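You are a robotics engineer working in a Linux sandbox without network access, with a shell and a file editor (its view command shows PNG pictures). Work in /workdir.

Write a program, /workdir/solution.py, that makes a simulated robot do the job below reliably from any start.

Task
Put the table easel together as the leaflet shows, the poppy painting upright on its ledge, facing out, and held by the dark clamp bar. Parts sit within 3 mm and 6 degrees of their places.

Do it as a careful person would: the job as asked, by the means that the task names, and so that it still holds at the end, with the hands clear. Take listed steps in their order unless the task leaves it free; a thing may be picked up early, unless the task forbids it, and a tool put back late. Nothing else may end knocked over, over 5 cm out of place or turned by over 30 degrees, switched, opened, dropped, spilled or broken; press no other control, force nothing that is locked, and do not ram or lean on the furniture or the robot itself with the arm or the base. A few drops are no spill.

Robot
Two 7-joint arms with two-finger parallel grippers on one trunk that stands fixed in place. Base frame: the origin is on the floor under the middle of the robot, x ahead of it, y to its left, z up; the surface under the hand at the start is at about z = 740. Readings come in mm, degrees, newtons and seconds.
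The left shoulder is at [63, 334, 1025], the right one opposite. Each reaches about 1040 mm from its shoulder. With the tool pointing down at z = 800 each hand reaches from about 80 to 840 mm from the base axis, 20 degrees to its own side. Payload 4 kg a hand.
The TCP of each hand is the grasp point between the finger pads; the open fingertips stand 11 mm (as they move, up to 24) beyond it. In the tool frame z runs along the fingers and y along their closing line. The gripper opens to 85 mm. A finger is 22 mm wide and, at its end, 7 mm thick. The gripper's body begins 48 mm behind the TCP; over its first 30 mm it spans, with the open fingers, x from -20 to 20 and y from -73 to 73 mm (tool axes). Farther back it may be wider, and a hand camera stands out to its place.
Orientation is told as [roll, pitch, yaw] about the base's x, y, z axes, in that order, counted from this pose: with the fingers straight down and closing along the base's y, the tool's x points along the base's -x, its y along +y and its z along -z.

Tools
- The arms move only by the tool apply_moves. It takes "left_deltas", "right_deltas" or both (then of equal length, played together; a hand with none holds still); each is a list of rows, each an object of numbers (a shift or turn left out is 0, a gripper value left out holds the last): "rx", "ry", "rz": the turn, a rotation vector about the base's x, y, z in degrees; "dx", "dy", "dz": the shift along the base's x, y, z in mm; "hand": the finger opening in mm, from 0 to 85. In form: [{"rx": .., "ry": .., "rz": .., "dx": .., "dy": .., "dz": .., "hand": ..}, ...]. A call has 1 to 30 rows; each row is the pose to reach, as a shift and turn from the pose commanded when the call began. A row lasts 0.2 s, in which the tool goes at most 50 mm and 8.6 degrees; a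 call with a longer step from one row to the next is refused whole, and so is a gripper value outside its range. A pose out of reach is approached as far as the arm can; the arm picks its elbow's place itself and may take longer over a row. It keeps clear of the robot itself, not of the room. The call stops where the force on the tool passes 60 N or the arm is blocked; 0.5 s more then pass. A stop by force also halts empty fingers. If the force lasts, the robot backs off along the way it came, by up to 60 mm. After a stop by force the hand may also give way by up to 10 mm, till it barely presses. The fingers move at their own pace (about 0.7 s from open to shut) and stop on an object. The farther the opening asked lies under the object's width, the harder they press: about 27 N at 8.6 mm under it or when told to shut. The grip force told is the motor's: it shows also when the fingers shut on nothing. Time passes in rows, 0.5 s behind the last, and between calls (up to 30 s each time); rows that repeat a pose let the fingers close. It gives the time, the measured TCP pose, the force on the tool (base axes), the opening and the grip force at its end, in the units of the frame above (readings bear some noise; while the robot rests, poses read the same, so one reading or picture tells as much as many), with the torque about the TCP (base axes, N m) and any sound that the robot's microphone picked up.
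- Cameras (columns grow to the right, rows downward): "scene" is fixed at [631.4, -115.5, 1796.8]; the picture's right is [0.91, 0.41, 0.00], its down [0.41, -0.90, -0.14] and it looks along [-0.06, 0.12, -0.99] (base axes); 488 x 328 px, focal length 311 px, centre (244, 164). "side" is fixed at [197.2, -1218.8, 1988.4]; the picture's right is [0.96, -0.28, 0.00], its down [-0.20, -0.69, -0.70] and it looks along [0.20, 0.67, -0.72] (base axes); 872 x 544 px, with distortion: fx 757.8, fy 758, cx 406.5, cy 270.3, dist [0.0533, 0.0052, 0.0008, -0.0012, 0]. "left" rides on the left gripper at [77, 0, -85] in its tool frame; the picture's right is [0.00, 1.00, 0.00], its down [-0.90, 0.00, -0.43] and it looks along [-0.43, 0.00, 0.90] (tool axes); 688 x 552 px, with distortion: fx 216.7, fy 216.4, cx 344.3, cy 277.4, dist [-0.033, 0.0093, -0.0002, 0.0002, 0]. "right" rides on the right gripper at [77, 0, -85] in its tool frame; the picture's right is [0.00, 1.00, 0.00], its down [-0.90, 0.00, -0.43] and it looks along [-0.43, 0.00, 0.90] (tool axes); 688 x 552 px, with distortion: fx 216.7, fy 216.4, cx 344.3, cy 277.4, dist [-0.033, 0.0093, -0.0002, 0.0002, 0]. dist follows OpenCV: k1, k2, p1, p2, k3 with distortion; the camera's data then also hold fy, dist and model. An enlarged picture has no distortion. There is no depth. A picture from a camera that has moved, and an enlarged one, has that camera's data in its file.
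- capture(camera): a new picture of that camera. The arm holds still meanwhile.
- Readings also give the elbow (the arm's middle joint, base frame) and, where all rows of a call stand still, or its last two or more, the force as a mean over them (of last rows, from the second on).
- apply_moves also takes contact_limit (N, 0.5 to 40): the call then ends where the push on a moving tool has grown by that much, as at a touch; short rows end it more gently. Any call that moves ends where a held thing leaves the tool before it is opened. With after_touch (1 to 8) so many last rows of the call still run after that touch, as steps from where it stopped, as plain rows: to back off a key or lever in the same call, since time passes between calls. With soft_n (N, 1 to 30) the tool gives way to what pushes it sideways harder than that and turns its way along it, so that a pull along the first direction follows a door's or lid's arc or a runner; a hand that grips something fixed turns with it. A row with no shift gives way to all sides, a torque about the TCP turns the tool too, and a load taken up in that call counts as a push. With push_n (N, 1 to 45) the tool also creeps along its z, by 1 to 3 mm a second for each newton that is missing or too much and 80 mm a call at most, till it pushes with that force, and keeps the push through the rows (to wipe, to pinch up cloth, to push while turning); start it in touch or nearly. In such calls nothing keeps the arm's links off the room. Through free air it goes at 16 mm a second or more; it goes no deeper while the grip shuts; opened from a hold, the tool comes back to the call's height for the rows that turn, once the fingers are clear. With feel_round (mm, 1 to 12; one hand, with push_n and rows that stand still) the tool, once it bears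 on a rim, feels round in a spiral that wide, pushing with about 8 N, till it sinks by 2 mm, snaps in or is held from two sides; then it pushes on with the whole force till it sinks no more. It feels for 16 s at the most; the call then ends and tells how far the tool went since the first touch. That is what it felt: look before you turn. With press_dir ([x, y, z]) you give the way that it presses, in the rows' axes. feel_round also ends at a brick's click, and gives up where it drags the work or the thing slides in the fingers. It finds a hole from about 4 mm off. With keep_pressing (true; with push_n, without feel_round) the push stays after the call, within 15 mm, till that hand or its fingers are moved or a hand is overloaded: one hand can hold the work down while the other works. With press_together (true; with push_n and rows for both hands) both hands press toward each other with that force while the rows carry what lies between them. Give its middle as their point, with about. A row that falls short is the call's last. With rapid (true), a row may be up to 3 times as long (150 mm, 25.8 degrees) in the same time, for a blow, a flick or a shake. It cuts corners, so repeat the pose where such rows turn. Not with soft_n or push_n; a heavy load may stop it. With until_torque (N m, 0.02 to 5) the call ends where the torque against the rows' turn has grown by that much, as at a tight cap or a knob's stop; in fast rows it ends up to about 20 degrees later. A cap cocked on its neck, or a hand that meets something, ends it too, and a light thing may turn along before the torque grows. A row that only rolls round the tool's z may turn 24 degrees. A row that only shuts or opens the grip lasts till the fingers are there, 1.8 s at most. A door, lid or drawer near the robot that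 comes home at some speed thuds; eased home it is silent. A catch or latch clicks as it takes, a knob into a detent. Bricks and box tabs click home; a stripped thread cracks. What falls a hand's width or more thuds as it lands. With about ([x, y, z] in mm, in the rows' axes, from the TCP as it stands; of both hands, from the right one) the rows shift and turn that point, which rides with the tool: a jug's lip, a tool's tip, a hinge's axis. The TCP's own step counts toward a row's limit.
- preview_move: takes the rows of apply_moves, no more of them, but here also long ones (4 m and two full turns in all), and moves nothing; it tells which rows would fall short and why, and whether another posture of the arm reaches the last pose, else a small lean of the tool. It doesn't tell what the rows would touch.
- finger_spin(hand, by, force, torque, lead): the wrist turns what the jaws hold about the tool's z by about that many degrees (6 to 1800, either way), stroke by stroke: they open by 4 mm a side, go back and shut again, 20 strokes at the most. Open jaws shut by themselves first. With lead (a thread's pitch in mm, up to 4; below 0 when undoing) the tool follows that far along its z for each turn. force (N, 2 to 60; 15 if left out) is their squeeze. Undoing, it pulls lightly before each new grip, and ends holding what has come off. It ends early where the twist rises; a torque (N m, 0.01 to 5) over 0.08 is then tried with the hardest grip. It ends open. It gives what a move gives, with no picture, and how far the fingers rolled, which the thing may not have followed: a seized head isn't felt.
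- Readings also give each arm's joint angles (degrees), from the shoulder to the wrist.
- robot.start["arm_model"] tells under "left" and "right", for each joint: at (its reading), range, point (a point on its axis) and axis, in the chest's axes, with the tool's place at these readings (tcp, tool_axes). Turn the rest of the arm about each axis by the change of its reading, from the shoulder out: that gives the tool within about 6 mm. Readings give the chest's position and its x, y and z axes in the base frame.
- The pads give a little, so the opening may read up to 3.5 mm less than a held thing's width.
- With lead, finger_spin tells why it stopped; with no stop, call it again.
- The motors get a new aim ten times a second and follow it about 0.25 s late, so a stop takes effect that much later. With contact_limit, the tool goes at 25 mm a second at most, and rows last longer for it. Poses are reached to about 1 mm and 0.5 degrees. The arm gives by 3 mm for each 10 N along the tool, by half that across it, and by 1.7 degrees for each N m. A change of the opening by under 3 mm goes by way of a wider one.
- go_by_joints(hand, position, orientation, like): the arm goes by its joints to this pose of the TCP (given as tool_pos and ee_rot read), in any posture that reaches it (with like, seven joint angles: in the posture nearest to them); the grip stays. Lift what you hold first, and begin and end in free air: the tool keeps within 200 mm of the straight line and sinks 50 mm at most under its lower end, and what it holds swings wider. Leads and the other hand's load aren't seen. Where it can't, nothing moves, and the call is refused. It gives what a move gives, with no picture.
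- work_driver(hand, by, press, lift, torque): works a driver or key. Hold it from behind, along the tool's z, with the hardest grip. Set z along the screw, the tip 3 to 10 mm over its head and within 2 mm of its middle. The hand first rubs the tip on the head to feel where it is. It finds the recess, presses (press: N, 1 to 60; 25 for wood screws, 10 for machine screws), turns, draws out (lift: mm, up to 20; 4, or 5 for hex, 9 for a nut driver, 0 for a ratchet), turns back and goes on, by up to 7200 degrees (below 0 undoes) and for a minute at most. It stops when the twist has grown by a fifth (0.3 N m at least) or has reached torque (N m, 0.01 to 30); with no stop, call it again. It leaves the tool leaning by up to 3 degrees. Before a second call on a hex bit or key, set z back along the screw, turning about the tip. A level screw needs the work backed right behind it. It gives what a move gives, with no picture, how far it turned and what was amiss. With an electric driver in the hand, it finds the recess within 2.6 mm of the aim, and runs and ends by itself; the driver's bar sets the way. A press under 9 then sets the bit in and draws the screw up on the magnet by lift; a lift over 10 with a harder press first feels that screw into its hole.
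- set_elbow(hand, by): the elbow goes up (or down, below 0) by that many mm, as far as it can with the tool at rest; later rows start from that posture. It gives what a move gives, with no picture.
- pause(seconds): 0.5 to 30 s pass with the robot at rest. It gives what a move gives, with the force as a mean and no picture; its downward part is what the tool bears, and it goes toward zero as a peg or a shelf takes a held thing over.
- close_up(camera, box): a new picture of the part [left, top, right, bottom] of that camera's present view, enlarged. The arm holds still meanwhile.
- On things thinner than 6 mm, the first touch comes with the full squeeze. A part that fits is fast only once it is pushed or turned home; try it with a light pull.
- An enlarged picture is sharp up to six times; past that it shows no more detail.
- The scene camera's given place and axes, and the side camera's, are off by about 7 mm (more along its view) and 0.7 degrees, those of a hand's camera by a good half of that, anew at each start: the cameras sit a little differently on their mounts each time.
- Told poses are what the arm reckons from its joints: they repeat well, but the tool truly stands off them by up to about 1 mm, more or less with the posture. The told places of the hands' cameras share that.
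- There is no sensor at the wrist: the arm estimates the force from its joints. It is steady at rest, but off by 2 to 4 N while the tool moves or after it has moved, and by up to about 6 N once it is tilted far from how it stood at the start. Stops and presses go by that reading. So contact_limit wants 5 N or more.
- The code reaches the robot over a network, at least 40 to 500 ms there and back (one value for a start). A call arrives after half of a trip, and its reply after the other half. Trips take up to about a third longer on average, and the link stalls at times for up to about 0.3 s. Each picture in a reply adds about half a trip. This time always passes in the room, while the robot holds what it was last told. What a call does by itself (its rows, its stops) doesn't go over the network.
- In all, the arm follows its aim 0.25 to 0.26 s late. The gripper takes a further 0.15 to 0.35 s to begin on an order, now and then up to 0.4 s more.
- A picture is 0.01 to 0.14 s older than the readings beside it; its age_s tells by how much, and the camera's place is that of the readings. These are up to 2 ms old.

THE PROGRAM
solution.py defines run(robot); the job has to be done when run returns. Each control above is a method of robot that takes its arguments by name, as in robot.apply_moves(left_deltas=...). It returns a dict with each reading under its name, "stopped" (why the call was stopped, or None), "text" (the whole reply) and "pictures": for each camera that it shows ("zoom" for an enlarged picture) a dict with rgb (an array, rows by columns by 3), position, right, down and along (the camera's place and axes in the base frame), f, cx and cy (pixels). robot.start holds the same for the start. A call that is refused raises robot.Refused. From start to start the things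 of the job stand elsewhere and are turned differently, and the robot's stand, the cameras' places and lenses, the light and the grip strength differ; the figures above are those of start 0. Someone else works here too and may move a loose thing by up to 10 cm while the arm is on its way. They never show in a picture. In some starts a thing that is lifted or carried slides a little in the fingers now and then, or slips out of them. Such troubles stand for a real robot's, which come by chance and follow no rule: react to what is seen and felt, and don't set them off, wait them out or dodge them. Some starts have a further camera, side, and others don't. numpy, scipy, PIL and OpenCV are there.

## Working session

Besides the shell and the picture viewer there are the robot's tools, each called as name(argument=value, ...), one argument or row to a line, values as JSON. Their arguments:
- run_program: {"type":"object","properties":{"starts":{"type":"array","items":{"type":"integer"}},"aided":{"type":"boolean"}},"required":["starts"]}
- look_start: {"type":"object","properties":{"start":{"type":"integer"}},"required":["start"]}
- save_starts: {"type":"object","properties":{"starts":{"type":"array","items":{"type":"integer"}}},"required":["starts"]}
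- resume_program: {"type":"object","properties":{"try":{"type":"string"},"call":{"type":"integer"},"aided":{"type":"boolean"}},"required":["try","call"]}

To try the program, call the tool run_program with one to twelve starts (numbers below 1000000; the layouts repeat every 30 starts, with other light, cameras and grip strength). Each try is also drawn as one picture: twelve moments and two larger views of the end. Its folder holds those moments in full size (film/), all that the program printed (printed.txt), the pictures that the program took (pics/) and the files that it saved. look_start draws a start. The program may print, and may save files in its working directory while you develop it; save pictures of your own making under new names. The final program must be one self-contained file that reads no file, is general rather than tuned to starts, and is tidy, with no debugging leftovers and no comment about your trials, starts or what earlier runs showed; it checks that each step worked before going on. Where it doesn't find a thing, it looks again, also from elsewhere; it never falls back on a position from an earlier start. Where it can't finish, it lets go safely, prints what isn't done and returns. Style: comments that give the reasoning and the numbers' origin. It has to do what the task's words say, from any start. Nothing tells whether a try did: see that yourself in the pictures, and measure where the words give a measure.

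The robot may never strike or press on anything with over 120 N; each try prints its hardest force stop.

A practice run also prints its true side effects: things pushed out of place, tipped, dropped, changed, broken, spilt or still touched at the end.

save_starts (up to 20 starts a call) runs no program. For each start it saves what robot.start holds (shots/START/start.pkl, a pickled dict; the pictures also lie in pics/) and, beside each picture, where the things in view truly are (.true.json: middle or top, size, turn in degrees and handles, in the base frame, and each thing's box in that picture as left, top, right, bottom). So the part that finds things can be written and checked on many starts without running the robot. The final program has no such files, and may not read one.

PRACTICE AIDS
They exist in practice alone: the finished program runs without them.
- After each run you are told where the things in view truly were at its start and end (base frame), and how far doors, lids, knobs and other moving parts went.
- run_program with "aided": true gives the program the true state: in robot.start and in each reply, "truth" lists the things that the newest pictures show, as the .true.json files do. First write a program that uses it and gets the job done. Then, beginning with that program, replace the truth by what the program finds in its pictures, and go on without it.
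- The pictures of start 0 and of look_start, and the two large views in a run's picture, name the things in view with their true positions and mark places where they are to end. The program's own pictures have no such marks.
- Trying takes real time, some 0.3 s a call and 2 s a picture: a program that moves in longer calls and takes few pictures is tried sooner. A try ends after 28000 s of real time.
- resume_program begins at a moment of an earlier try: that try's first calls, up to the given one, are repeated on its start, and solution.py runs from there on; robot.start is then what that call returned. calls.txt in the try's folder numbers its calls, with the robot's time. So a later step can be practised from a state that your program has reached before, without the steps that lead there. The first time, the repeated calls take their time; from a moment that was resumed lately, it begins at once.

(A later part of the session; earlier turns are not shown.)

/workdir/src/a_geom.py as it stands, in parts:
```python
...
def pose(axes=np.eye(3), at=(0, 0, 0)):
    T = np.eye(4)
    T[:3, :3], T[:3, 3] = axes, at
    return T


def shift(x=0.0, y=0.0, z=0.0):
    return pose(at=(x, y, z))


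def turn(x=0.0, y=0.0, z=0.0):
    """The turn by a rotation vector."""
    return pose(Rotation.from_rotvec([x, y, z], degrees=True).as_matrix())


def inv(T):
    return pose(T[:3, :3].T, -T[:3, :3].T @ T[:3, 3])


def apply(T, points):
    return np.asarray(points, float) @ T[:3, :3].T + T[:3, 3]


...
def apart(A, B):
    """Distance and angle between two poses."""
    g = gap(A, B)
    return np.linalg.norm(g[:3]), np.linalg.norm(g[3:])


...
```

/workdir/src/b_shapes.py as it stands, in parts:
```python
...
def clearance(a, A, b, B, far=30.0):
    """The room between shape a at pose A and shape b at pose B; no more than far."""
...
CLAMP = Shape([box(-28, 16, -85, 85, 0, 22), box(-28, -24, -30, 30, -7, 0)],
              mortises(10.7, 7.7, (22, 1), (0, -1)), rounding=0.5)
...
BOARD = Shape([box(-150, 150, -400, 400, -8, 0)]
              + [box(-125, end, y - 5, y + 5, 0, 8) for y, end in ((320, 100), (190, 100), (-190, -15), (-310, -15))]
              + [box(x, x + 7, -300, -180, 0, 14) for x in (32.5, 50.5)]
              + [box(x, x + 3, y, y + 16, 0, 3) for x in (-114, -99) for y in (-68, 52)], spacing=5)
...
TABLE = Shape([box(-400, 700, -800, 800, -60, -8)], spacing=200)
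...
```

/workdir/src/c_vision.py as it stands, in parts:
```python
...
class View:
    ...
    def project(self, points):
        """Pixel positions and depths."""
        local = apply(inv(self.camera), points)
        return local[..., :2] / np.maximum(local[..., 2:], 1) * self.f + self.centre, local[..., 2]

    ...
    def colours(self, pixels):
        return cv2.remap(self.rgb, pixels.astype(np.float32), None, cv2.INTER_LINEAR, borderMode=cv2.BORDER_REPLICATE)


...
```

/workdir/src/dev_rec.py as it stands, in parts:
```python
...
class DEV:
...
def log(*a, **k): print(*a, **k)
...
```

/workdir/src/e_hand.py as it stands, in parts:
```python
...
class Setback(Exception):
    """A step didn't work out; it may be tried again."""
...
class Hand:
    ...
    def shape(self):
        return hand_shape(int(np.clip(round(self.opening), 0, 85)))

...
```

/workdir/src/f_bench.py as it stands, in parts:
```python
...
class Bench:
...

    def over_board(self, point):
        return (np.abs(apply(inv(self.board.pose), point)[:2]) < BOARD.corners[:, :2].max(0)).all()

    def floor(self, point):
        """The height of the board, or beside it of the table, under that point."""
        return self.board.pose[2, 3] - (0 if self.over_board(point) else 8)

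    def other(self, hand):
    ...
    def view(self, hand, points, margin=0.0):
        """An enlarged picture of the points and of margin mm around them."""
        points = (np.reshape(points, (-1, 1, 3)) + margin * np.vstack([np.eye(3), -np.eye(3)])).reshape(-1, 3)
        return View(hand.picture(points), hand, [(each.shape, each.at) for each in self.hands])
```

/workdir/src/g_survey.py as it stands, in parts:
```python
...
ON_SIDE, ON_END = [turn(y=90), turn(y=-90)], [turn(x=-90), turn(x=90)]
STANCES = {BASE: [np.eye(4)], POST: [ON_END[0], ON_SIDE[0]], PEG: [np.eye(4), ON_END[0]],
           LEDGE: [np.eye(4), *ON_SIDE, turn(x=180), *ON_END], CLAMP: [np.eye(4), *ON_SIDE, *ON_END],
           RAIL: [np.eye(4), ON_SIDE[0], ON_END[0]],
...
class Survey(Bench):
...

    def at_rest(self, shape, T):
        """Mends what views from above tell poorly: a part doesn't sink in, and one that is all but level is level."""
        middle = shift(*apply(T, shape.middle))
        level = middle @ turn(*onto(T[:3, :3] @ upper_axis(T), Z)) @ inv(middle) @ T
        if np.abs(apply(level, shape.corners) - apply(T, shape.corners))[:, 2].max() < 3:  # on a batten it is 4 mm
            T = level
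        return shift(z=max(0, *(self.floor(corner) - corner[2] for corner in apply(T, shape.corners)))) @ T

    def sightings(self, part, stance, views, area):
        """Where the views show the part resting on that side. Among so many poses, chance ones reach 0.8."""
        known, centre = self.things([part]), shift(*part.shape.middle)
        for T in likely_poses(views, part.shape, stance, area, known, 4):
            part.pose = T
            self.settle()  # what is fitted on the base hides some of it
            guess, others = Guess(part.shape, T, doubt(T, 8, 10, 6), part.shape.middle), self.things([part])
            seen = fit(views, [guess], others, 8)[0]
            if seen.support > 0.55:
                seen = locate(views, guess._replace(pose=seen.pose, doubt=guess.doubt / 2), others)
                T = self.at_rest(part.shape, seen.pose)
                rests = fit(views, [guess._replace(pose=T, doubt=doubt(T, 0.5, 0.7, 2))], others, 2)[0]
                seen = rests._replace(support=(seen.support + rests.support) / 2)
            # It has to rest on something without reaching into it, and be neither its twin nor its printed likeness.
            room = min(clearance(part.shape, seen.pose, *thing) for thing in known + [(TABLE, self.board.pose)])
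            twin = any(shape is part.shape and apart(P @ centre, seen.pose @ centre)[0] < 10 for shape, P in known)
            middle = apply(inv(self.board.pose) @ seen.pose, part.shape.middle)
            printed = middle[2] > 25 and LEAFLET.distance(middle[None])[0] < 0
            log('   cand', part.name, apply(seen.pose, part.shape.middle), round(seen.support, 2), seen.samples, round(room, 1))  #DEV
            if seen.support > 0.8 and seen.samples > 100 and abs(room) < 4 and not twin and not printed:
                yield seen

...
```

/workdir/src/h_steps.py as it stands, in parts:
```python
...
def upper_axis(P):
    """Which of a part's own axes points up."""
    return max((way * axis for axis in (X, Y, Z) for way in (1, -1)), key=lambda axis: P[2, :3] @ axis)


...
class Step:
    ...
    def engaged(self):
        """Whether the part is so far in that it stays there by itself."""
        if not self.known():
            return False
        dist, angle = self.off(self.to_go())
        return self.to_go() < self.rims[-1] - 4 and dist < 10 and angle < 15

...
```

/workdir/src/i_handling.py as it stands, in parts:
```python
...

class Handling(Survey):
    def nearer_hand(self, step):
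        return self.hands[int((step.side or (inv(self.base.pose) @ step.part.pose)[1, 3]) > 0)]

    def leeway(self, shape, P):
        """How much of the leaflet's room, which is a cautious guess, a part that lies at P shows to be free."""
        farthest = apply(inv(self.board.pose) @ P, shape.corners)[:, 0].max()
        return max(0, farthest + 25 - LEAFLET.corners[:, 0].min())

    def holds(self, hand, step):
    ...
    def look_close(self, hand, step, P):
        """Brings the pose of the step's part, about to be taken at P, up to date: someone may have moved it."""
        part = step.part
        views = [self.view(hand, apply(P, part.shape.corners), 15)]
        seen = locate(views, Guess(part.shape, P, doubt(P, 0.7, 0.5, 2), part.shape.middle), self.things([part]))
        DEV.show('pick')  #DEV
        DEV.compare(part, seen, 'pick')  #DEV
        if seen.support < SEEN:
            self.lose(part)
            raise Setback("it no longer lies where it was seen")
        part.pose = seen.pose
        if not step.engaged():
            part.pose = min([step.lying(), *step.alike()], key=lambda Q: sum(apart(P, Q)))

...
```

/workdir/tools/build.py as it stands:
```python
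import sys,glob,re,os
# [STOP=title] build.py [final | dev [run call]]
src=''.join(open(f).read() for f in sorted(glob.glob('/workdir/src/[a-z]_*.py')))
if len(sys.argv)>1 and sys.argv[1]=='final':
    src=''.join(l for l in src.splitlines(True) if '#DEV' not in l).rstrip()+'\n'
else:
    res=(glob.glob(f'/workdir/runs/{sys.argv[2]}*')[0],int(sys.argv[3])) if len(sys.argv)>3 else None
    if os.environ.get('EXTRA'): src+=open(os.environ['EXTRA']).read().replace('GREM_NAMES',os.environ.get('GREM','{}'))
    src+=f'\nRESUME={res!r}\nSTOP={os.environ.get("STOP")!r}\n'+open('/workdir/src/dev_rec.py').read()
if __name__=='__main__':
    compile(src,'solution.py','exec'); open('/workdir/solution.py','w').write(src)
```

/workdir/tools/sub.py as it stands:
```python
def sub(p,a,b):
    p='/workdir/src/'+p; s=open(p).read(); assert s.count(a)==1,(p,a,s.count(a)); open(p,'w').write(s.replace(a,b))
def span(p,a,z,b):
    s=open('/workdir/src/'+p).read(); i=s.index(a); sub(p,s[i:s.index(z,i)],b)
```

View /workdir/v/m.png

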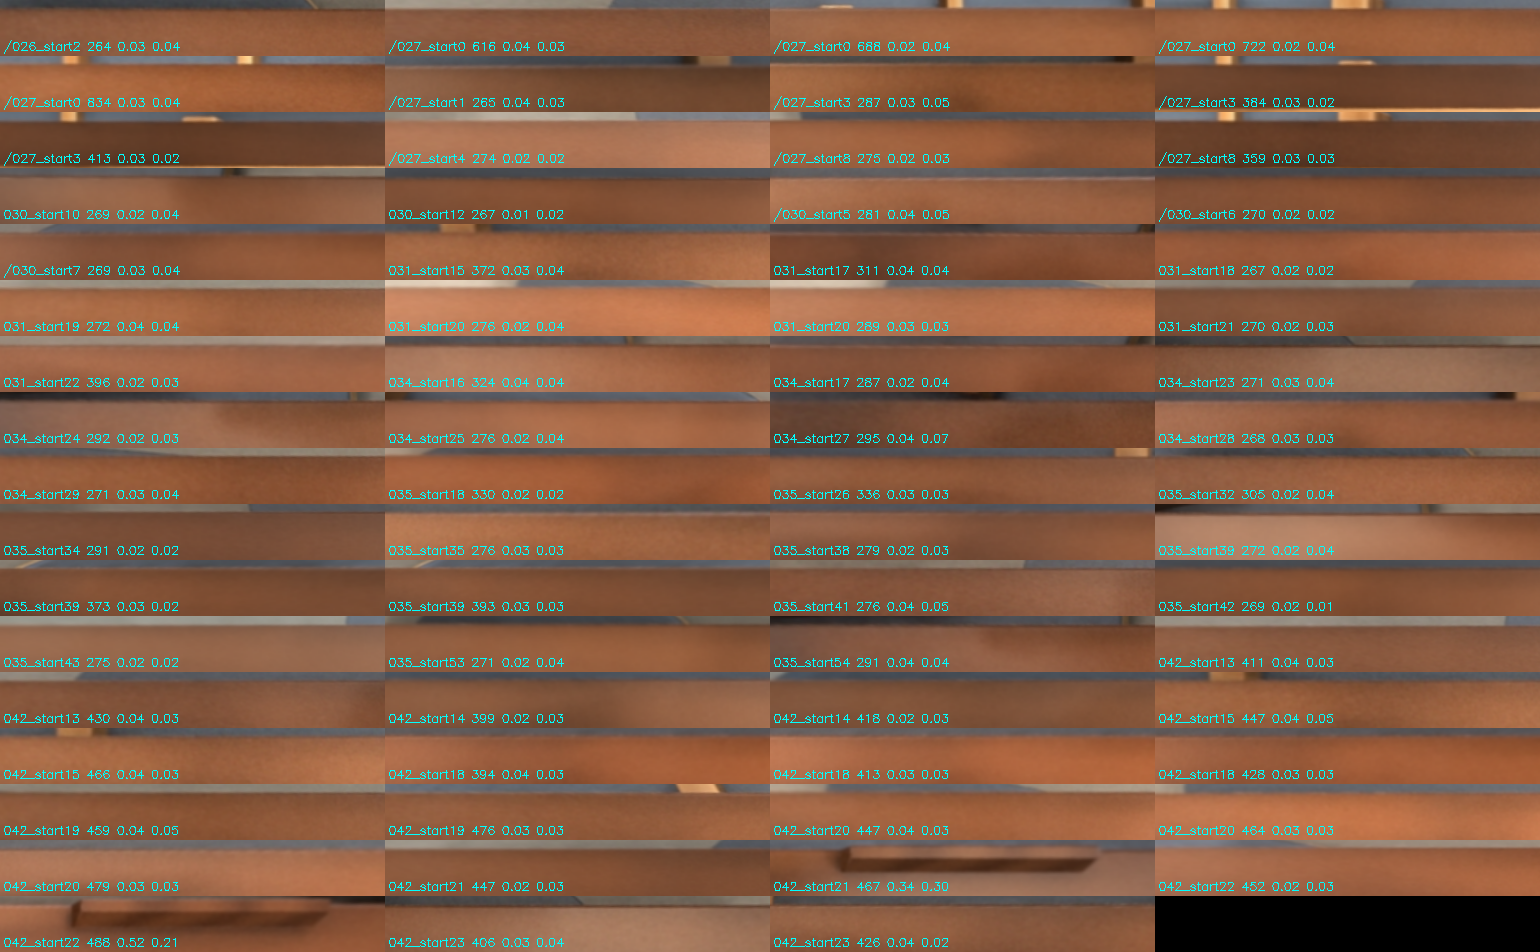

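```bash
cd /workdir && cp -r src src_bak042 && cat > /tmp/e.py <<'EOF'
exec(open('/workdir/tools/sub.py').read())
sub('i_handling.py','''class Handling(Survey):
''','''def true_way_up(view, T):
    """The pose of a clamp bar that seems to lie flat at T: but for its tab, it is alike both ways up.

    Along the grain its colour changes by under 7 % in 2 mm; the two ends of a tab on top make steps of 20 %.
    """
    tab_up, tab_down = sorted([T, T @ shift(z=22) @ turn(x=180)], key=lambda P: P[2, 2])
    y, x = np.meshgrid(np.arange(-50, 51), np.arange(-26.5, -24, 0.5))
    rgb = view.colours(view.project(apply(tab_down, np.dstack([x, y, np.full(y.shape, 22)])))[0]).mean(0)
    steps = np.linalg.norm(rgb[2:] - rgb[:-2], axis=1) / (rgb[1:-1].mean(1) + 60)
    log('tab', steps[:30].max(), steps[-30:].max())  #DEV
    return tab_up if min(steps[:30].max(), steps[-30:].max()) > 0.1 else tab_down


class Handling(Survey):
''')
sub('i_handling.py','''        part.pose = seen.pose
        if not step.engaged():
            part.pose = min(''','''        part.pose = true_way_up(views[0], seen.pose) if part is self.clamp and upper_axis(P) @ Z else seen.pose
        if apart(part.pose, seen.pose)[1] > 90:
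            raise Setback("it lies the other way up")
        if not step.engaged():
            part.pose = min(''')
sub('g_survey.py','''LEDGE: [np.eye(4), *ON_SIDE, turn(x=180), *ON_END], CLAMP: [np.eye(4), *ON_SIDE, *ON_END],''','''LEDGE: [np.eye(4), *ON_SIDE, turn(x=180), *ON_END], CLAMP: [np.eye(4), *ON_SIDE, turn(x=180), *ON_END],''')
EOF
python3 /tmp/e.py; grep -v '^   #' runs/042_start17/dev.txt | awk '/gremlin drops/{f=1} f' | grep -v '^review\|cand' | cut -c1-210 | head -40; tail -c 1500 runs/042_start17/printed.txt; ls runs/042_start17 runs/042_start17/film | head -40
```

```text
The gremlin drops post 0.41 [476. 211. 921.]
The left post: it slipped out of the fingers.
board [569.93  16.07 748.16] 0.89 642
found post [439.63 205.55 767.24] [-90.59 -48.85  30.49] (0.87, 498) err [-0.37  0.55  5.24]
CHECKPOINT 78 cpu 108
grasp left post 5 10 None
grasp left post 5 10 None
aside [-0. -1. -0.] 0 4 0 None False
aside [-0. -1. -0.] 180 4 0 None False
aside [-0. -1. -0.] 90 4 3 0 [-22.39 186.93   0.    -0.    -0.    90.  ]
pick post [439.07 204.89 765.72] [-91.31 -48.99  29.95] (0.84, 235) err [-0.93 -0.11  3.72]
The left post: it had to be set down otherwise first.
board [570.71  15.52 748.16] 0.91 496
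found post [426.11 218.22 768.78] [ -56.76 -114.69   99.36] (0.94, 498) err [0.11 0.22 6.78]
CHECKPOINT 100 cpu 130
posture change left 18.24643267131491 [ 46.62  24.64  86.75  89.34 -24.61  89.24  -4.81]
grasp left post 5 10 6
pick post [425.87 218.99 768.21] [ 92.5  -45.67 -20.56] (0.59, 182) err [-0.13  0.99  6.21]
The left post: it no longer lies where it was seen.
board [570.74  15.47 748.16] 0.89 527
found post [425.99 218.18 768.64] [ -57.32 -114.56   99.77] (0.93, 498) err [-0.01  0.18  6.64]
CHECKPOINT 113 cpu 139
posture change left 18.783236885755116 [ 46.62  24.64  86.75  89.34 -24.61  89.24  -4.81]
grasp left post 5 10 6
pick post [425.61 218.85 767.96] [ 92.19 -46.05 -20.17] (0.59, 182) err [-0.39  0.85  5.96]
The left post: it no longer lies where it was seen.
board [570.52  15.49 748.16] 0.9 531
found post [426.05 218.25 768.78] [ -57.19 -114.62   99.62] (0.93, 498) err [0.05 0.25 6.78]
CHECKPOINT 126 cpu 149
posture change left 18.625047405718547 [ 46.62  24.64  86.75  89.34 -24.61  89.24  -4.81]
grasp left post 5 10 6
pick post [425.58 218.96 768.06] [ 92.29 -45.97 -20.26] (0.58, 182) err [-0.42  0.96  6.06]
The left post: it no longer lies where it was seen.
board [570.52  15.29 748.16] 0.9 527
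found post [425.97 218.04 768.81] [ -57.17 -114.69   99.5 ] (0.93, 498) err [-0.03  0.04  6.81]
CHECKPOINT 139 cpu 161
posture change left 18.525969164343817 [ 46.62  24.64  86.75  89.34 -24.61  89.24  -4.81]
grasp left post 5 10 6
pick post [425.5  218.8  768.11] [ 92.41 -45.96 -20.28] (0.59, 182) err [-0.5   0.8   6.11]
The left post: it no longer lies where it was seen.
no longer lies where it was seen.
The left post: it no longer lies where it was seen.
The left post: it no longer lies where it was seen.
The left post: it no longer lies where it was seen.
The left post: it no longer lies where it was seen.
The left post: it no longer lies where it was seen.
The left post: it no longer lies where it was seen.
Not done: left post, right post, left peg, right peg, ledge, painting, clamp bar, top rail (10 tries at the left post came to nothing).
cpu 210 real 1022

runs/042_start17:
calls.txt
dev.txt
film
film.png
log.pkl
pics
printed.txt
solution.py
states.pkl

runs/042_start17/film:
00_0s.png
01_31s.png
02_50s.png
03_74s.png
04_129s.png
05_156s.png
06_200s.png
07_253s.png
08_319s.png
09_396s.png
10_467s.png
11_575s.png
```

```bash
cd /workdir && export OMP_NUM_THREADS=1 && cat > /tmp/p.py <<'EOF'
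_ar=Survey.at_rest
def ar(self,shape,T):
    R=_ar(self,shape,T); c=apply(inv(self.board.pose)@T,shape.corners)
    print('   at_rest',apply(T,shape.middle),'->',apply(R,shape.middle),'lowest',c[c[:,2].argmin()], 'ends', apply(inv(self.board.pose)@T,[(0,0,0),(0,0,258)]))
    return R
Survey.at_rest=ar
EOF
PATCH=/tmp/p.py timeout 400 python3 tools/replay.py 042_start17 from=100 pick scene 2>&1 | grep -v '^   #' | head -24 | cut -c1-200; ls v/r_* | head
```

```text
posture change left 18.25165231447256 [ 46.6   24.65  86.76  89.34 -24.61  89.24  -4.81]
grasp left post 5 10 6
pick post [425.87 218.99 768.21] [ 92.5  -45.67 -20.56] (0.59, 182) err [-0.13  0.99  6.21]
The left post: it no longer lies where it was seen.
board [570.74  15.47 748.16] 0.89 527
   at_rest [426.36 218.61 761.53] -> [426.36 218.61 769.99] lowest [-217.38  124.78  -16.47] ends [[ -61.71  299.16   38.73]
 [-226.68  107.39  -12.  ]]
   cand post [425.99 218.18 768.64] 0.93 498 -3.5
   cand post [429.81 222.72 765.  ] 0.42 483 -5.8
   cand post [426.58 218.82 761.27] 0.42 495 -13.8
   cand post [434.68 228.3  767.26] 0.47 486 -1.4
found post [425.99 218.18 768.64] [ -57.32 -114.56   99.77] (0.93, 498) err [-0.01  0.18  6.64]
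review base [575.51  15.3  767.21] [-0.33  0.14 -0.06] (0.96, 393) err [0.51 0.3  0.21]
review ledge [542.8  270.45 770.66] [ 0.11 -0.78  0.06] (0.97, 873) err [0.8  0.45 0.66]
review post [ 470.05 -238.38  763.18] [   0.02  127.08 -127.46] (0.0, 0) err [0.05 0.62 0.18]
review painting [ 615.19 -224.57  808.98] [-0.06 -0.06  0.04] (0.0, 0) err [0.19 0.43 0.98]
review clamp bar [699.35 306.29 759.14] [  6.02   8.59 -68.13] (0.98, 280) err [1.35 0.29 0.14]
review top rail [ 533.19 -282.04  762.75] [-5.4   0.66 14.51] (0.0, 0) err [ 0.19 -0.04  0.75]
review peg [465.57  65.98 753.93] [ 0.86 -0.01  0.49] (0.99, 195) err [ 0.57 -0.02 -1.07]
review peg [465.83 -35.73 754.73] [ -0.1   -0.06 178.94] (0.0, 0) err [ 0.83  0.27 -0.27]
CHECKPOINT 113 cpu 13
posture change left 18.788432523095583 [ 46.6   24.65  86.76  89.34 -24.61  89.24  -4.81]
grasp left post 5 10 6
pick post [425.61 218.85 767.96] [ 92.19 -46.05 -20.17] (0.59, 182) err [-0.39  0.85  5.96]
v/r_107_pick.png
v/r_113_scene.png
v/r_120_pick.png
v/r_126_scene.png
v/r_133_pick.png
v/r_139_scene.png
v/r_146_pick.png
v/r_152_scene.png
v/r_159_pick.png
v/r_165_scene.png
```

```bash
cd /workdir && cat > /tmp/e.py <<'EOF'
exec(open('/workdir/tools/sub.py').read())
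sub('g_survey.py','''    def at_rest(self, shape, T):
''','''    def sunk(self, shape, T):
        """How deep a part at T would reach into the board or the table.

        The table may end 30 mm before the board, so the front half of a slanting part may hang lower there.
        """
        x = apply(inv(self.board.pose) @ T, shape.cloud)[:, 0]
        points = apply(T, shape.cloud[x > min(BOARD.corners[:, 0].min() - 30, x.mean())])
        return (self.floor(points) - points[:, 2]).max()

    def at_rest(self, shape, T):
''')
sub('g_survey.py','''        return shift(z=max(0, *(self.floor(corner) - corner[2] for corner in apply(T, shape.corners)))) @ T''',
'''        return shift(z=max(0, self.sunk(shape, T))) @ T''')
sub('g_survey.py','''            room = min(clearance(part.shape, seen.pose, *thing) for thing in known + [(TABLE, self.board.pose)])''',
'''            room = min(-self.sunk(part.shape, seen.pose), *(clearance(part.shape, seen.pose, *each) for each in known))''')
sub('f_bench.py','''    def over_board(self, point):
        return (np.abs(apply(inv(self.board.pose), point)[:2]) < BOARD.corners[:, :2].max(0)).all()

    def floor(self, point):
        """The height of the board, or beside it of the table, under that point."""
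        return self.board.pose[2, 3] - (0 if self.over_board(point) else 8)
''','''    def over_board(self, points):
        return (np.abs(apply(inv(self.board.pose), points)[..., :2]) < BOARD.corners[:, :2].max(0)).all(-1)

    def floor(self, points):
        """The height of the board, or beside it of the table, under those points."""
        return self.board.pose[2, 3] - np.where(self.over_board(points), 0, 8)
''')
EOF
python3 /tmp/e.py; cat tools/drops.py; cat tools/pickfrom.py; python3 tools/build.py dev 042_start21 465
```

```text
# drops.py stepnumber seed count: can a part dropped at random be taken again? planning only
import sys
ARGS=[int(a) for a in sys.argv[1:] if a.isdigit()]; sys.argv=[a for a in sys.argv if not a.isdigit()]
_s=open('/workdir/tools/fake.py').read()
exec(_s[:_s.index('for n in [int(a)')])
_setup=_s[_s.index('    NOTES=[]'):_s.index("    if os.environ.get('TWEAK')")]
import textwrap
def drop(w,p,st,xy,yaw):
    things=w.things([p])+[(TABLE,w.board.pose)]; best=None
    for tilt in ([0] if p.shape is PEG else range(-24,25,3)):
        long=np.eye(3)[np.ptp(apply(st,p.shape.corners),axis=0)[:2].argmax()]
        Q=shift(*xy,748+110)@turn(z=yaw)@turn(*tilt*np.cross(Z,long))@st@shift(*-p.shape.middle)
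        if p.shape is PEG: Q=shift(z=-50)@Q
        r=room([(p.shape,Q)],np.eye(4),things)
        if r<1: continue
        while r>0.1: Q=shift(z=-max(r,.3))@Q; r=room([(p.shape,Q)],np.eye(4),things)
        if best is None or apply(Q,p.shape.middle)[2]<apply(best,p.shape.middle)[2]-.01: best=Q
    return best
KK=ARGS[0]
for seed in range(ARGS[1],ARGS[1]+ARGS[2]):
    rng=np.random.default_rng(seed); n=int(rng.integers(30))
    exec(textwrap.dedent(_setup))
    for p in w.parts: p.pose=w.true[p]
    for s in w.steps[:KK]: s.part.pose=s.seat(); s.part.place=inv(E)@s.part.pose
    step=w.steps[KK]; p=step.part; Q=None
    a,b=apply(p.pose,p.shape.middle),apply(step.lead_in()[0],p.shape.middle)
    while Q is None:
        xy=(a+rng.random()*(b-a))[:2]+rng.normal(0,45 if p.shape is PEG else 25,2)
        sts=STANCES[p.shape]; i=0 if rng.random()<.7 else int(rng.integers(min(3,len(sts))))
        if p.shape is PAINTING: sts=[turn(y=90),turn(y=-90)]; i=int(rng.integers(2))
        yaw=rng.random()*360 if p.shape in(PEG,POST) else rng.normal(0,30)
        Q=drop(w,p,sts[i],xy,yaw) if xy[0]>B[0,3]-170 else None
        if Q is not None and p.shape is PEG and Q[2,3]>748+(19 if i else 8): Q=None
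    p.pose=w.true[p]=Q; res='FAIL'; t0=time.time()
    for tr in range(4):
        try: w.pick(step); res='ok'; break
        except Setback as e:
            if 'otherwise' not in str(e): res='FAIL '+str(e); break
    print(seed,'layout',n,'stance',i,'at',(apply(Q,p.shape.middle)-E[:3,3]).round(),'yaw',round(yaw),res,f'cpu={time.time()-t0:.0f}',''.join(x[0] for x in NOTES),flush=True)
exec(open('/workdir/tools/state.py').read())
w=load(_argv[1],int(_argv[2])); step=[s for s in w.steps if not s.part.fitted][0]
log=print
for tr in range(4):
    t0=time.time()
    try: print(w.pick(step).name,'ok',time.time()-t0); break
    except Setback as e:
        print(e,time.time()-t0)
        if step.part.pose is None: step.part.pose=w.true[step.part]
        if 'no way' in str(e): break
```

resume_program(
  try="042_start21",
  call=465,
  aided=true,
)

```text
start 21: the program ran to its end; ended at 1213 s after 146 calls; force stops 0; side effects: easel ledge was dropped, not set down; easel clamp was dropped, not set down; easel block was dropped, not set down; picture: runs/043_start21/film.png
truly, at the start (base frame, mm): easel post middle [370.0, 269.0, 763.0], turned 86.0 degrees; easel peg middle [365.0, 66.0, 755.0], turned -164.0 degrees; easel post middle [370.0, -239.0, 763.0], turned 94.0 degrees; easel peg middle [365.0, -36.0, 755.0], turned -164.0 degrees; easel ledge middle [442.0, 270.0, 770.0], turned -90.0 degrees; poppy painting middle [515.0, -225.0, 808.0], turned -90.0 degrees; dark clamp bar middle [597.0, 314.0, 759.0], turned 42.0 degrees; easel top rail middle [447.0, -205.0, 761.0], turned -80.0 degrees; easel base middle [475.0, 15.0, 767.0], turned -90.0 degrees; table easel drawing board middle [470.0, 15.0, 751.0], turned -90.0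 degrees; table easel leaflet middle [789.0, -3.0, 873.0], turned -81.0 degrees
truly, at the end (base frame, mm): easel post middle [474.0, 74.0, 881.0], turned 90.0 degrees; easel peg middle [475.0, 83.0, 813.0], turned 167.0 degrees; easel post middle [474.0, -46.0, 881.0], turned 90.0 degrees; easel peg middle [475.0, -55.0, 813.0], turned -167.0 degrees; easel ledge middle [459.0, 14.0, 833.0], turned -90.0 degrees; poppy painting middle [448.0, 15.0, 893.0], turned -90.0 degrees; dark clamp bar middle [467.0, 14.0, 960.0], turned -90.0 degrees; easel top rail middle [473.0, 15.0, 999.0], turned -90.0 degrees
The clamp bar: it lies the other way up.
The clamp bar: it had to be set down otherwise first.
The clamp bar: it had to be set down otherwise first.
The easel is together and has been checked.
cpu 52 real 270
```

```bash
cd /workdir && grep -n 'tab\|aside\|^pick' runs/043_start21/dev.txt; grep -n 'CHECKPOINT\|gremlin' runs/042_start22/dev.txt | tail -8; python3 tools/build.py dev 042_start17 78
```

```text
3:pick clamp bar [561.01 261.7  757.59] [-0.26  0.11 86.5 ] (1.0, 268) err [ 0.01 -0.3  -4.41]
4:tab 0.37635934 0.2839776
16:aside [-0. -1. -0.] 180 4 3 2 [-219.69 -107.88   61.98 -127.26    8.08  127.04]
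17:pick clamp bar [560.22 262.1  762.85] [131.06 123.25   0.09] (0.99, 275) err [-0.78  0.1   0.85]
18:tab 0.44032115 0.41082332
43:aside [0. 0. 1.] 180 4 3 2 [  7.32 102.59 -78.17 127.14  -8.25 127.15]
44:pick clamp bar [351.26 164.13 833.43] [-67.58  72.35 -72.17] (0.99, 221) err [0.26 0.13 0.43]
65:pick clamp bar [349.69 258.72 759.48] [-1.44  1.71 84.35] (0.95, 268) err [-0.31  1.72  0.48]
66:tab 0.033758067 0.020742007
113:pick top rail [ 447.61 -205.37  761.32] [ 4.03 -0.06 10.35] (1.0, 208) err [ 0.61 -0.37  0.32]
536:CHECKPOINT 393 cpu 196
612:CHECKPOINT 450 cpu 223
621:The gremlin drops clamp bar 0.44 [ 559.  188. 1076.]
764:CHECKPOINT 486 cpu 331
805:CHECKPOINT 517 cpu 341
816:The gremlin drops top rail 0.49 [ 433. -226. 1052.]
831:CHECKPOINT 539 cpu 350
870:CHECKPOINT 569 cpu 355
```

resume_program(
  try="042_start17",
  call=78,
  aided=true,
)

```text
start 17: the program ran to its end; ended at 833 s after 328 calls; force stops 0; side effects: none; picture: runs/044_start17/film.png
truly, at the start (base frame, mm): easel post middle [470.0, 269.0, 763.0], turned 86.0 degrees; easel peg middle [465.0, 66.0, 755.0], turned -164.0 degrees; easel post middle [470.0, -239.0, 763.0], turned 93.0 degrees; easel peg middle [465.0, -36.0, 755.0], turned -164.0 degrees; easel ledge middle [542.0, 270.0, 770.0], turned -90.0 degrees; poppy painting middle [615.0, -225.0, 808.0], turned -90.0 degrees; dark clamp bar middle [698.0, 306.0, 759.0], turned -158.0 degrees; easel top rail middle [533.0, -282.0, 762.0], turned 105.0 degrees; easel base middle [575.0, 15.0, 767.0], turned -90.0 degrees; table easel drawing board middle [570.0, 15.0, 751.0], turned -90.0 degrees; table easel leaflet middle [865.0, -60.0, 873.0], turned -82.0 degrees
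truly, at the end (base frame, mm): easel post middle [575.0, 77.0, 881.0], turned 90.0 degrees; easel peg middle [576.0, 85.0, 813.0], turned 166.0 degrees; easel post middle [575.0, -44.0, 881.0], turned 90.0 degrees; easel peg middle [576.0, -52.0, 813.0], turned 14.0 degrees; easel ledge middle [560.0, 17.0, 834.0], turned -90.0 degrees; poppy painting middle [549.0, 17.0, 893.0], turned -90.0 degrees; dark clamp bar middle [568.0, 16.0, 960.0], turned -90.0 degrees; easel top rail middle [573.0, 17.0, 999.0], turned 90.0 degrees
The left post: it had to be set down otherwise first.
The easel is together and has been checked.
cpu 79 real 732
```

```bash
cd /workdir && python3 tools/build.py final && python3 tools/lint.py; awk 'length>120' solution.py; grep -n 'DEV\|log(\|grem' solution.py; wc -l solution.py
```

```text
undefined set()
unused attrs set()
2071 solution.py
```

run_program(
  starts=[132,133,134,135,136,137,138,139,140,141,142,143],
)

```text
start 132: the program ran to its end; ended at 604 s after 351 calls; force stops 0; side effects: none; picture: runs/045_start132/film.png
truly, at the start (base frame, mm): easel post middle [470.0, 319.0, 763.0], turned 87.0 degrees; easel peg middle [465.0, 116.0, 755.0], turned -164.0 degrees; easel post middle [470.0, -189.0, 763.0], turned 92.0 degrees; easel peg middle [465.0, 14.0, 755.0], turned -164.0 degrees; easel ledge middle [542.0, 320.0, 770.0], turned -90.0 degrees; poppy painting middle [615.0, -175.0, 808.0], turned -90.0 degrees; dark clamp bar middle [685.0, 355.0, 763.0], turned 95.0 degrees; easel top rail middle [537.0, -273.0, 761.0], turned 86.0 degrees; easel base middle [575.0, 65.0, 767.0], turned -90.0 degrees; table easel drawing board middle [570.0, 65.0, 751.0], turned -90.0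 degrees
truly, at the end (base frame, mm): easel post middle [575.0, 127.0, 881.0], turned 90.0 degrees; easel peg middle [576.0, 135.0, 813.0], turned 165.0 degrees; easel post middle [576.0, 6.0, 881.0], turned 90.0 degrees; easel peg middle [577.0, -2.0, 813.0], turned 13.0 degrees; easel ledge middle [560.0, 66.0, 834.0], turned -90.0 degrees; poppy painting middle [550.0, 66.0, 893.0], turned -90.0 degrees; dark clamp bar middle [568.0, 67.0, 960.0], turned -90.0 degrees; easel top rail middle [574.0, 67.0, 999.0], turned -90.0 degrees
The easel is together and has been checked.

start 133: the program ran to its end; ended at 633 s after 353 calls; force stops 0; side effects: none; picture: runs/045_start133/film.png
truly, at the start (base frame, mm): easel post middle [420.0, 219.0, 763.0], turned 86.0 degrees; easel peg middle [415.0, 16.0, 755.0], turned -164.0 degrees; easel post middle [420.0, -289.0, 763.0], turned 94.0 degrees; easel peg middle [415.0, -86.0, 755.0], turned -164.0 degrees; easel ledge middle [492.0, 220.0, 770.0], turned -90.0 degrees; poppy painting middle [565.0, -275.0, 808.0], turned -90.0 degrees; dark clamp bar middle [677.0, 240.0, 759.0], turned -2.0 degrees; easel top rail middle [480.0, -285.0, 763.0], turned -90.0 degrees; easel base middle [525.0, -35.0, 767.0], turned -90.0 degrees; table easel drawing board middle [520.0, -35.0, 751.0], turned -90.0 degrees
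truly, at the end (base frame, mm): easel post middle [523.0, 25.0, 881.0], turned 90.0 degrees; easel peg middle [524.0, 33.0, 813.0], turned 167.0 degrees; easel post middle [524.0, -96.0, 881.0], turned 90.0 degrees; easel peg middle [525.0, -104.0, 813.0], turned 13.0 degrees; easel ledge middle [509.0, -35.0, 834.0], turned -90.0 degrees; poppy painting middle [498.0, -35.0, 893.0], turned -90.0 degrees; dark clamp bar middle [517.0, -36.0, 960.0], turned -90.0 degrees; easel top rail middle [522.0, -35.0, 999.0], turned -90.0 degrees
The easel is together and has been checked.

start 134: the program ran to its end; ended at 915 s after 417 calls; force stops 1, the hardest at 60 N; side effects: none; picture: runs/045_start134/film.png
truly, at the start (base frame, mm): easel post middle [420.0, 219.0, 763.0], turned 86.0 degrees; easel peg middle [415.0, 16.0, 755.0], turned -164.0 degrees; easel post middle [420.0, -289.0, 763.0], turned 94.0 degrees; easel peg middle [415.0, -86.0, 755.0], turned -164.0 degrees; easel ledge middle [520.0, 248.0, 770.0], turned 89.0 degrees; poppy painting middle [565.0, -275.0, 808.0], turned -90.0 degrees; dark clamp bar middle [613.0, 274.0, 763.0], turned 81.0 degrees; easel top rail middle [488.0, -348.0, 763.0], turned -102.0 degrees; easel base middle [525.0, -35.0, 767.0], turned -90.0 degrees; table easel drawing board middle [520.0, -35.0, 751.0], turned -90.0 degrees
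truly, at the end (base frame, mm): easel post middle [524.0, 26.0, 881.0], turned 89.0 degrees; easel peg middle [526.0, 35.0, 813.0], turned 165.0 degrees; easel post middle [522.0, -94.0, 881.0], turned 89.0 degrees; easel peg middle [523.0, -103.0, 813.0], turned 13.0 degrees; easel ledge middle [508.0, -34.0, 834.0], turned -91.0 degrees; poppy painting middle [498.0, -34.0, 893.0], turned -91.0 degrees; dark clamp bar middle [516.0, -34.0, 960.0], turned -91.0 degrees; easel top rail middle [522.0, -34.0, 999.0], turned 89.0 degrees
The left peg: the right arm fell short.
The ledge: it had to be set down otherwise first.
The easel is together and has been checked.

start 135: the program ran to its end; ended at 785 s after 386 calls; force stops 0; side effects: none; picture: runs/045_start135/film.png
truly, at the start (base frame, mm): easel post middle [320.0, 219.0, 763.0], turned 95.0 degrees; easel peg middle [315.0, 16.0, 755.0], turned -164.0 degrees; easel post middle [320.0, -289.0, 763.0], turned 86.0 degrees; easel peg middle [315.0, -86.0, 755.0], turned -164.0 degrees; easel ledge middle [378.0, 262.0, 770.0], turned -93.0 degrees; poppy painting middle [465.0, -275.0, 808.0], turned -90.0 degrees; dark clamp bar middle [472.0, 239.0, 763.0], turned 89.0 degrees; easel top rail middle [380.0, -285.0, 763.0], turned -90.0 degrees; easel base middle [425.0, -35.0, 767.0], turned -90.0 degrees; table easel drawing board middle [420.0, -35.0, 751.0], turned -90.0 degrees; table easel leaflet middle [688.0, -150.0, 873.0], turned -89.0 degrees
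truly, at the end (base frame, mm): easel post middle [423.0, 26.0, 881.0], turned 90.0 degrees; easel peg middle [425.0, 34.0, 813.0], turned 166.0 degrees; easel post middle [423.0, -95.0, 881.0], turned 90.0 degrees; easel peg middle [424.0, -103.0, 813.0], turned 167.0 degrees; easel ledge middle [408.0, -35.0, 833.0], turned -90.0 degrees; poppy painting middle [397.0, -35.0, 893.0], turned -90.0 degrees; dark clamp bar middle [416.0, -35.0, 960.0], turned -90.0 degrees; easel top rail middle [421.0, -34.0, 999.0], turned 89.0 degrees; table easel leaflet middle [688.0, -150.0, 873.0], turned -89.0 degrees
The left post: it had to be set down otherwise first.
The easel is together and has been checked.

start 136: the program ran to its end; ended at 781 s after 367 calls; force stops 0; side effects: none; picture: runs/045_start136/film.png
truly, at the start (base frame, mm): easel post middle [320.0, 319.0, 763.0], turned 81.0 degrees; easel peg middle [315.0, 116.0, 755.0], turned -164.0 degrees; easel post middle [320.0, -189.0, 763.0], turned 98.0 degrees; easel peg middle [315.0, 14.0, 755.0], turned -164.0 degrees; easel ledge middle [392.0, 320.0, 770.0], turned -90.0 degrees; poppy painting middle [465.0, -175.0, 808.0], turned -90.0 degrees; dark clamp bar middle [560.0, 355.0, 760.0], turned 166.0 degrees; easel top rail middle [512.0, -183.0, 755.0], turned -98.0 degrees; easel base middle [425.0, 65.0, 767.0], turned -90.0 degrees; table easel drawing board middle [420.0, 65.0, 751.0], turned -90.0 degrees
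truly, at the end (base frame, mm): easel post middle [424.0, 123.0, 881.0], turned 90.0 degrees; easel peg middle [425.0, 131.0, 813.0], turned 167.0 degrees; easel post middle [423.0, 3.0, 881.0], turned 90.0 degrees; easel peg middle [425.0, -6.0, 813.0], turned 14.0 degrees; easel ledge middle [409.0, 63.0, 834.0], turned -90.0 degrees; poppy painting middle [398.0, 63.0, 893.0], turned -90.0 degrees; dark clamp bar middle [416.0, 62.0, 960.0], turned -90.0 degrees; easel top rail middle [422.0, 62.0, 999.0], turned 90.0 degrees
The easel is together and has been checked.

start 137: the program ran to its end; ended at 632 s after 355 calls; force stops 0; side effects: none; picture: runs/045_start137/film.png
truly, at the start (base frame, mm): easel post middle [470.0, 269.0, 763.0], turned 86.0 degrees; easel peg middle [465.0, 66.0, 755.0], turned -164.0 degrees; easel post middle [470.0, -239.0, 763.0], turned 93.0 degrees; easel peg middle [465.0, -36.0, 755.0], turned -164.0 degrees; easel ledge middle [542.0, 270.0, 770.0], turned -90.0 degrees; poppy painting middle [615.0, -225.0, 808.0], turned -90.0 degrees; dark clamp bar middle [699.0, 306.0, 759.0], turned -158.0 degrees; easel top rail middle [533.0, -282.0, 762.0], turned 105.0 degrees; easel base middle [575.0, 15.0, 767.0], turned -90.0 degrees; table easel drawing board middle [570.0, 15.0, 751.0], turned -90.0 degrees; table easel leaflet middle [865.0, -60.0, 873.0], turned -82.0 degrees
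truly, at the end (base frame, mm): easel post middle [576.0, 76.0, 881.0], turned 90.0 degrees; easel peg middle [577.0, 84.0, 813.0], turned 166.0 degrees; easel post middle [575.0, -45.0, 881.0], turned 90.0 degrees; easel peg middle [576.0, -53.0, 813.0], turned 13.0 degrees; easel ledge middle [560.0, 16.0, 834.0], turned -90.0 degrees; poppy painting middle [550.0, 16.0, 893.0], turned -90.0 degrees; dark clamp bar middle [568.0, 16.0, 960.0], turned -90.0 degrees; easel top rail middle [574.0, 16.0, 999.0], turned 89.0 degrees
The easel is together and has been checked.

start 138: the program ran to its end; ended at 781 s after 369 calls; force stops 0; side effects: none; picture: runs/045_start138/film.png
truly, at the start (base frame, mm): easel post middle [370.0, 319.0, 763.0], turned 88.0 degrees; easel peg middle [365.0, 116.0, 755.0], turned -164.0 degrees; easel post middle [370.0, -189.0, 763.0], turned 92.0 degrees; easel peg middle [365.0, 14.0, 755.0], turned -164.0 degrees; easel ledge middle [442.0, 320.0, 770.0], turned -90.0 degrees; poppy painting middle [515.0, -175.0, 808.0], turned -90.0 degrees; dark clamp bar middle [563.0, 371.0, 763.0], turned 67.0 degrees; easel top rail middle [478.0, -157.0, 755.0], turned 93.0 degrees; easel base middle [475.0, 65.0, 767.0], turned -90.0 degrees; table easel drawing board middle [470.0, 65.0, 751.0], turned -90.0 degrees
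truly, at the end (base frame, mm): easel post middle [474.0, 125.0, 881.0], turned 91.0 degrees; easel peg middle [475.0, 134.0, 813.0], turned 165.0 degrees; easel post middle [475.0, 5.0, 881.0], turned 91.0 degrees; easel peg middle [477.0, -4.0, 813.0], turned 14.0 degrees; easel ledge middle [460.0, 65.0, 834.0], turned -89.0 degrees; poppy painting middle [449.0, 65.0, 893.0], turned -89.0 degrees; dark clamp bar middle [467.0, 65.0, 960.0], turned -90.0 degrees; easel top rail middle [473.0, 65.0, 999.0], turned 90.0 degrees
The clamp bar: it slipped out of the fingers.
The easel is together and has been checked.

start 139: the program ran to its end; ended at 784 s after 355 calls; force stops 0; side effects: none; picture: runs/045_start139/film.png
truly, at the start (base frame, mm): easel post middle [470.0, 219.0, 763.0], turned 86.0 degrees; easel peg middle [465.0, 16.0, 755.0], turned -164.0 degrees; easel post middle [470.0, -289.0, 763.0], turned 93.0 degrees; easel peg middle [465.0, -86.0, 755.0], turned -164.0 degrees; easel ledge middle [542.0, 220.0, 770.0], turned -90.0 degrees; poppy painting middle [615.0, -275.0, 808.0], turned -90.0 degrees; dark clamp bar middle [696.0, 172.0, 759.0], turned 94.0 degrees; easel top rail middle [550.0, -267.0, 763.0], turned -91.0 degrees; easel base middle [575.0, -35.0, 767.0], turned -90.0 degrees; table easel drawing board middle [570.0, -35.0, 751.0], turned -90.0 degrees; table easel leaflet middle [862.0, 47.0, 873.0], turned -90.0 degrees
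truly, at the end (base frame, mm): easel post middle [575.0, 24.0, 881.0], turned 90.0 degrees; easel peg middle [576.0, 33.0, 813.0], turned 167.0 degrees; easel post middle [576.0, -96.0, 881.0], turned 90.0 degrees; easel peg middle [577.0, -105.0, 813.0], turned 14.0 degrees; easel ledge middle [560.0, -36.0, 833.0], turned -90.0 degrees; poppy painting middle [550.0, -36.0, 893.0], turned -90.0 degrees; dark clamp bar middle [568.0, -36.0, 960.0], turned -90.0 degrees; easel top rail middle [574.0, -36.0, 999.0], turned 90.0 degrees
The easel is together and has been checked.

start 140: the program ran to its end; ended at 801 s after 383 calls; force stops 0; side effects: none; picture: runs/045_start140/film.png
truly, at the start (base frame, mm): easel post middle [470.0, 269.0, 763.0], turned 82.0 degrees; easel peg middle [465.0, 66.0, 755.0], turned -164.0 degrees; easel post middle [470.0, -239.0, 763.0], turned 97.0 degrees; easel peg middle [465.0, -36.0, 755.0], turned -164.0 degrees; easel ledge middle [542.0, 270.0, 770.0], turned -90.0 degrees; poppy painting middle [615.0, -225.0, 808.0], turned -90.0 degrees; dark clamp bar middle [691.0, 347.0, 759.0], turned 104.0 degrees; easel top rail middle [678.0, -211.0, 755.0], turned -68.0 degrees; easel base middle [575.0, 15.0, 767.0], turned -90.0 degrees; table easel drawing board middle [570.0, 15.0, 751.0], turned -90.0 degrees
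truly, at the end (base frame, mm): easel post middle [575.0, 75.0, 881.0], turned 89.0 degrees; easel peg middle [576.0, 84.0, 813.0], turned 166.0 degrees; easel post middle [573.0, -45.0, 881.0], turned 89.0 degrees; easel peg middle [575.0, -54.0, 813.0], turned 14.0 degrees; easel ledge middle [559.0, 15.0, 833.0], turned -91.0 degrees; poppy painting middle [548.0, 17.0, 893.0], turned -91.0 degrees; dark clamp bar middle [567.0, 15.0, 960.0], turned -91.0 degrees; easel top rail middle [573.0, 15.0, 999.0], turned 89.0 degrees
The easel is together and has been checked.

start 141: the program ran to its end; ended at 746 s after 362 calls; force stops 0; side effects: none; picture: runs/045_start141/film.png
truly, at the start (base frame, mm): easel post middle [370.0, 269.0, 763.0], turned 86.0 degrees; easel peg middle [365.0, 66.0, 755.0], turned -164.0 degrees; easel post middle [370.0, -239.0, 763.0], turned 94.0 degrees; easel peg middle [365.0, -36.0, 755.0], turned -164.0 degrees; easel ledge middle [442.0, 270.0, 770.0], turned -90.0 degrees; poppy painting middle [515.0, -225.0, 808.0], turned -90.0 degrees; dark clamp bar middle [597.0, 314.0, 759.0], turned 42.0 degrees; easel top rail middle [447.0, -205.0, 761.0], turned -80.0 degrees; easel base middle [475.0, 15.0, 767.0], turned -90.0 degrees; table easel drawing board middle [470.0, 15.0, 751.0], turned -90.0 degrees
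truly, at the end (base frame, mm): easel post middle [474.0, 76.0, 881.0], turned 90.0 degrees; easel peg middle [475.0, 84.0, 813.0], turned 165.0 degrees; easel post middle [473.0, -44.0, 881.0], turned 90.0 degrees; easel peg middle [474.0, -53.0, 813.0], turned 13.0 degrees; easel ledge middle [458.0, 16.0, 834.0], turned -90.0 degrees; poppy painting middle [448.0, 17.0, 893.0], turned -90.0 degrees; dark clamp bar middle [466.0, 16.0, 960.0], turned -91.0 degrees; easel top rail middle [472.0, 16.0, 999.0], turned -91.0 degrees
The easel is together and has been checked.

start 142: the program ran to its end; ended at 679 s after 356 calls; force stops 0; side effects: none; picture: runs/045_start142/film.png
truly, at the start (base frame, mm): easel post middle [370.0, 269.0, 763.0], turned 80.0 degrees; easel peg middle [365.0, 66.0, 755.0], turned -164.0 degrees; easel post middle [370.0, -239.0, 763.0], turned 99.0 degrees; easel peg middle [365.0, -36.0, 755.0], turned -164.0 degrees; easel ledge middle [489.0, 353.0, 769.0], turned -100.0 degrees; poppy painting middle [515.0, -225.0, 808.0], turned -90.0 degrees; dark clamp bar middle [601.0, 234.0, 759.0], turned 101.0 degrees; easel top rail middle [430.0, -235.0, 763.0], turned -90.0 degrees; easel base middle [475.0, 15.0, 767.0], turned -90.0 degrees; table easel drawing board middle [470.0, 15.0, 751.0], turned -90.0 degrees; table easel leaflet middle [770.0, -49.0, 873.0], turned -89.0 degrees
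truly, at the end (base frame, mm): easel post middle [474.0, 74.0, 881.0], turned 90.0 degrees; easel peg middle [475.0, 83.0, 813.0], turned 167.0 degrees; easel post middle [474.0, -46.0, 881.0], turned 90.0 degrees; easel peg middle [475.0, -54.0, 813.0], turned 14.0 degrees; easel ledge middle [459.0, 14.0, 834.0], turned -90.0 degrees; poppy painting middle [448.0, 14.0, 893.0], turned -90.0 degrees; dark clamp bar middle [467.0, 14.0, 960.0], turned -90.0 degrees; easel top rail middle [472.0, 13.0, 999.0], turned 90.0 degrees
The easel is together and has been checked.

start 143: the program ran to its end; ended at 640 s after 353 calls; force stops 0; side effects: none; picture: runs/045_start143/film.png
truly, at the start (base frame, mm): easel post middle [420.0, 369.0, 763.0], turned 86.0 degrees; easel peg middle [415.0, 166.0, 755.0], turned -164.0 degrees; easel post middle [420.0, -139.0, 763.0], turned 94.0 degrees; easel peg middle [415.0, 64.0, 755.0], turned -164.0 degrees; easel ledge middle [492.0, 370.0, 770.0], turned -90.0 degrees; poppy painting middle [565.0, -125.0, 808.0], turned -90.0 degrees; dark clamp bar middle [639.0, 450.0, 763.0], turned 133.0 degrees; easel top rail middle [352.0, -151.0, 747.0], turned 87.0 degrees; easel base middle [525.0, 115.0, 767.0], turned -90.0 degrees; table easel drawing board middle [520.0, 115.0, 751.0], turned -90.0 degrees
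truly, at the end (base frame, mm): easel post middle [524.0, 176.0, 881.0], turned 90.0 degrees; easel peg middle [525.0, 185.0, 813.0], turned 168.0 degrees; easel post middle [524.0, 56.0, 881.0], turned 90.0 degrees; easel peg middle [526.0, 48.0, 813.0], turned 14.0 degrees; easel ledge middle [509.0, 116.0, 834.0], turned -90.0 degrees; poppy painting middle [498.0, 116.0, 893.0], turned -90.0 degrees; dark clamp bar middle [517.0, 116.0, 960.0], turned -90.0 degrees; easel top rail middle [523.0, 116.0, 999.0], turned 90.0 degrees; easel base middle [525.0, 116.0, 767.0], turned -90.0 degrees
The easel is together and has been checked.
```

```bash
cd /workdir && ls runs/045_start134 && grep -n -i 'stop\|force' runs/045_start134/calls.txt | cut -c1-260 | head -20; sed -n 118,160p runs/045_start134/calls.txt | cut -c1-240
```

```text
calls.txt
film
film.png
pics
printed.txt
solution.py
118 273.4 s preview_move
119 277.2 s apply_moves
120 279.7 s apply_moves
121 280.7 s preview_move
122 283.6 s apply_moves
123 283.9 s close_up
124 285.8 s apply_moves
125 288.7 s apply_moves
126 290.7 s apply_moves
127 293.2 s apply_moves
128 293.7 s preview_move
129 300.1 s apply_moves
130 300.7 s preview_move
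131 303.7 s apply_moves
132 304.9 s apply_moves
133 305.7 s preview_move
134 310.9 s apply_moves
135 312.5 s preview_move
136 317.4 s apply_moves
137 317.7 s close_up
138 319.4 s preview_move
139 323.1 s apply_moves
140 323.4 s close_up
141 325.3 s preview_move
142 330.9 s apply_moves
143 331.3 s close_up
144 332.0 s preview_move
145 334.4 s apply_moves
146 334.8 s close_up
147 365.3 s preview_move
148 368.8 s apply_moves
149 369.1 s close_up
150 369.9 s preview_move
151 376.3 s apply_moves
152 376.7 s close_up
153 377.4 s preview_move
154 384.3 s apply_moves
155 384.6 s close_up
156 385.8 s preview_move
157 390.0 s apply_moves
158 392.1 s apply_moves
159 399.3 s go_by_joints
160 399.9 s preview_move
```

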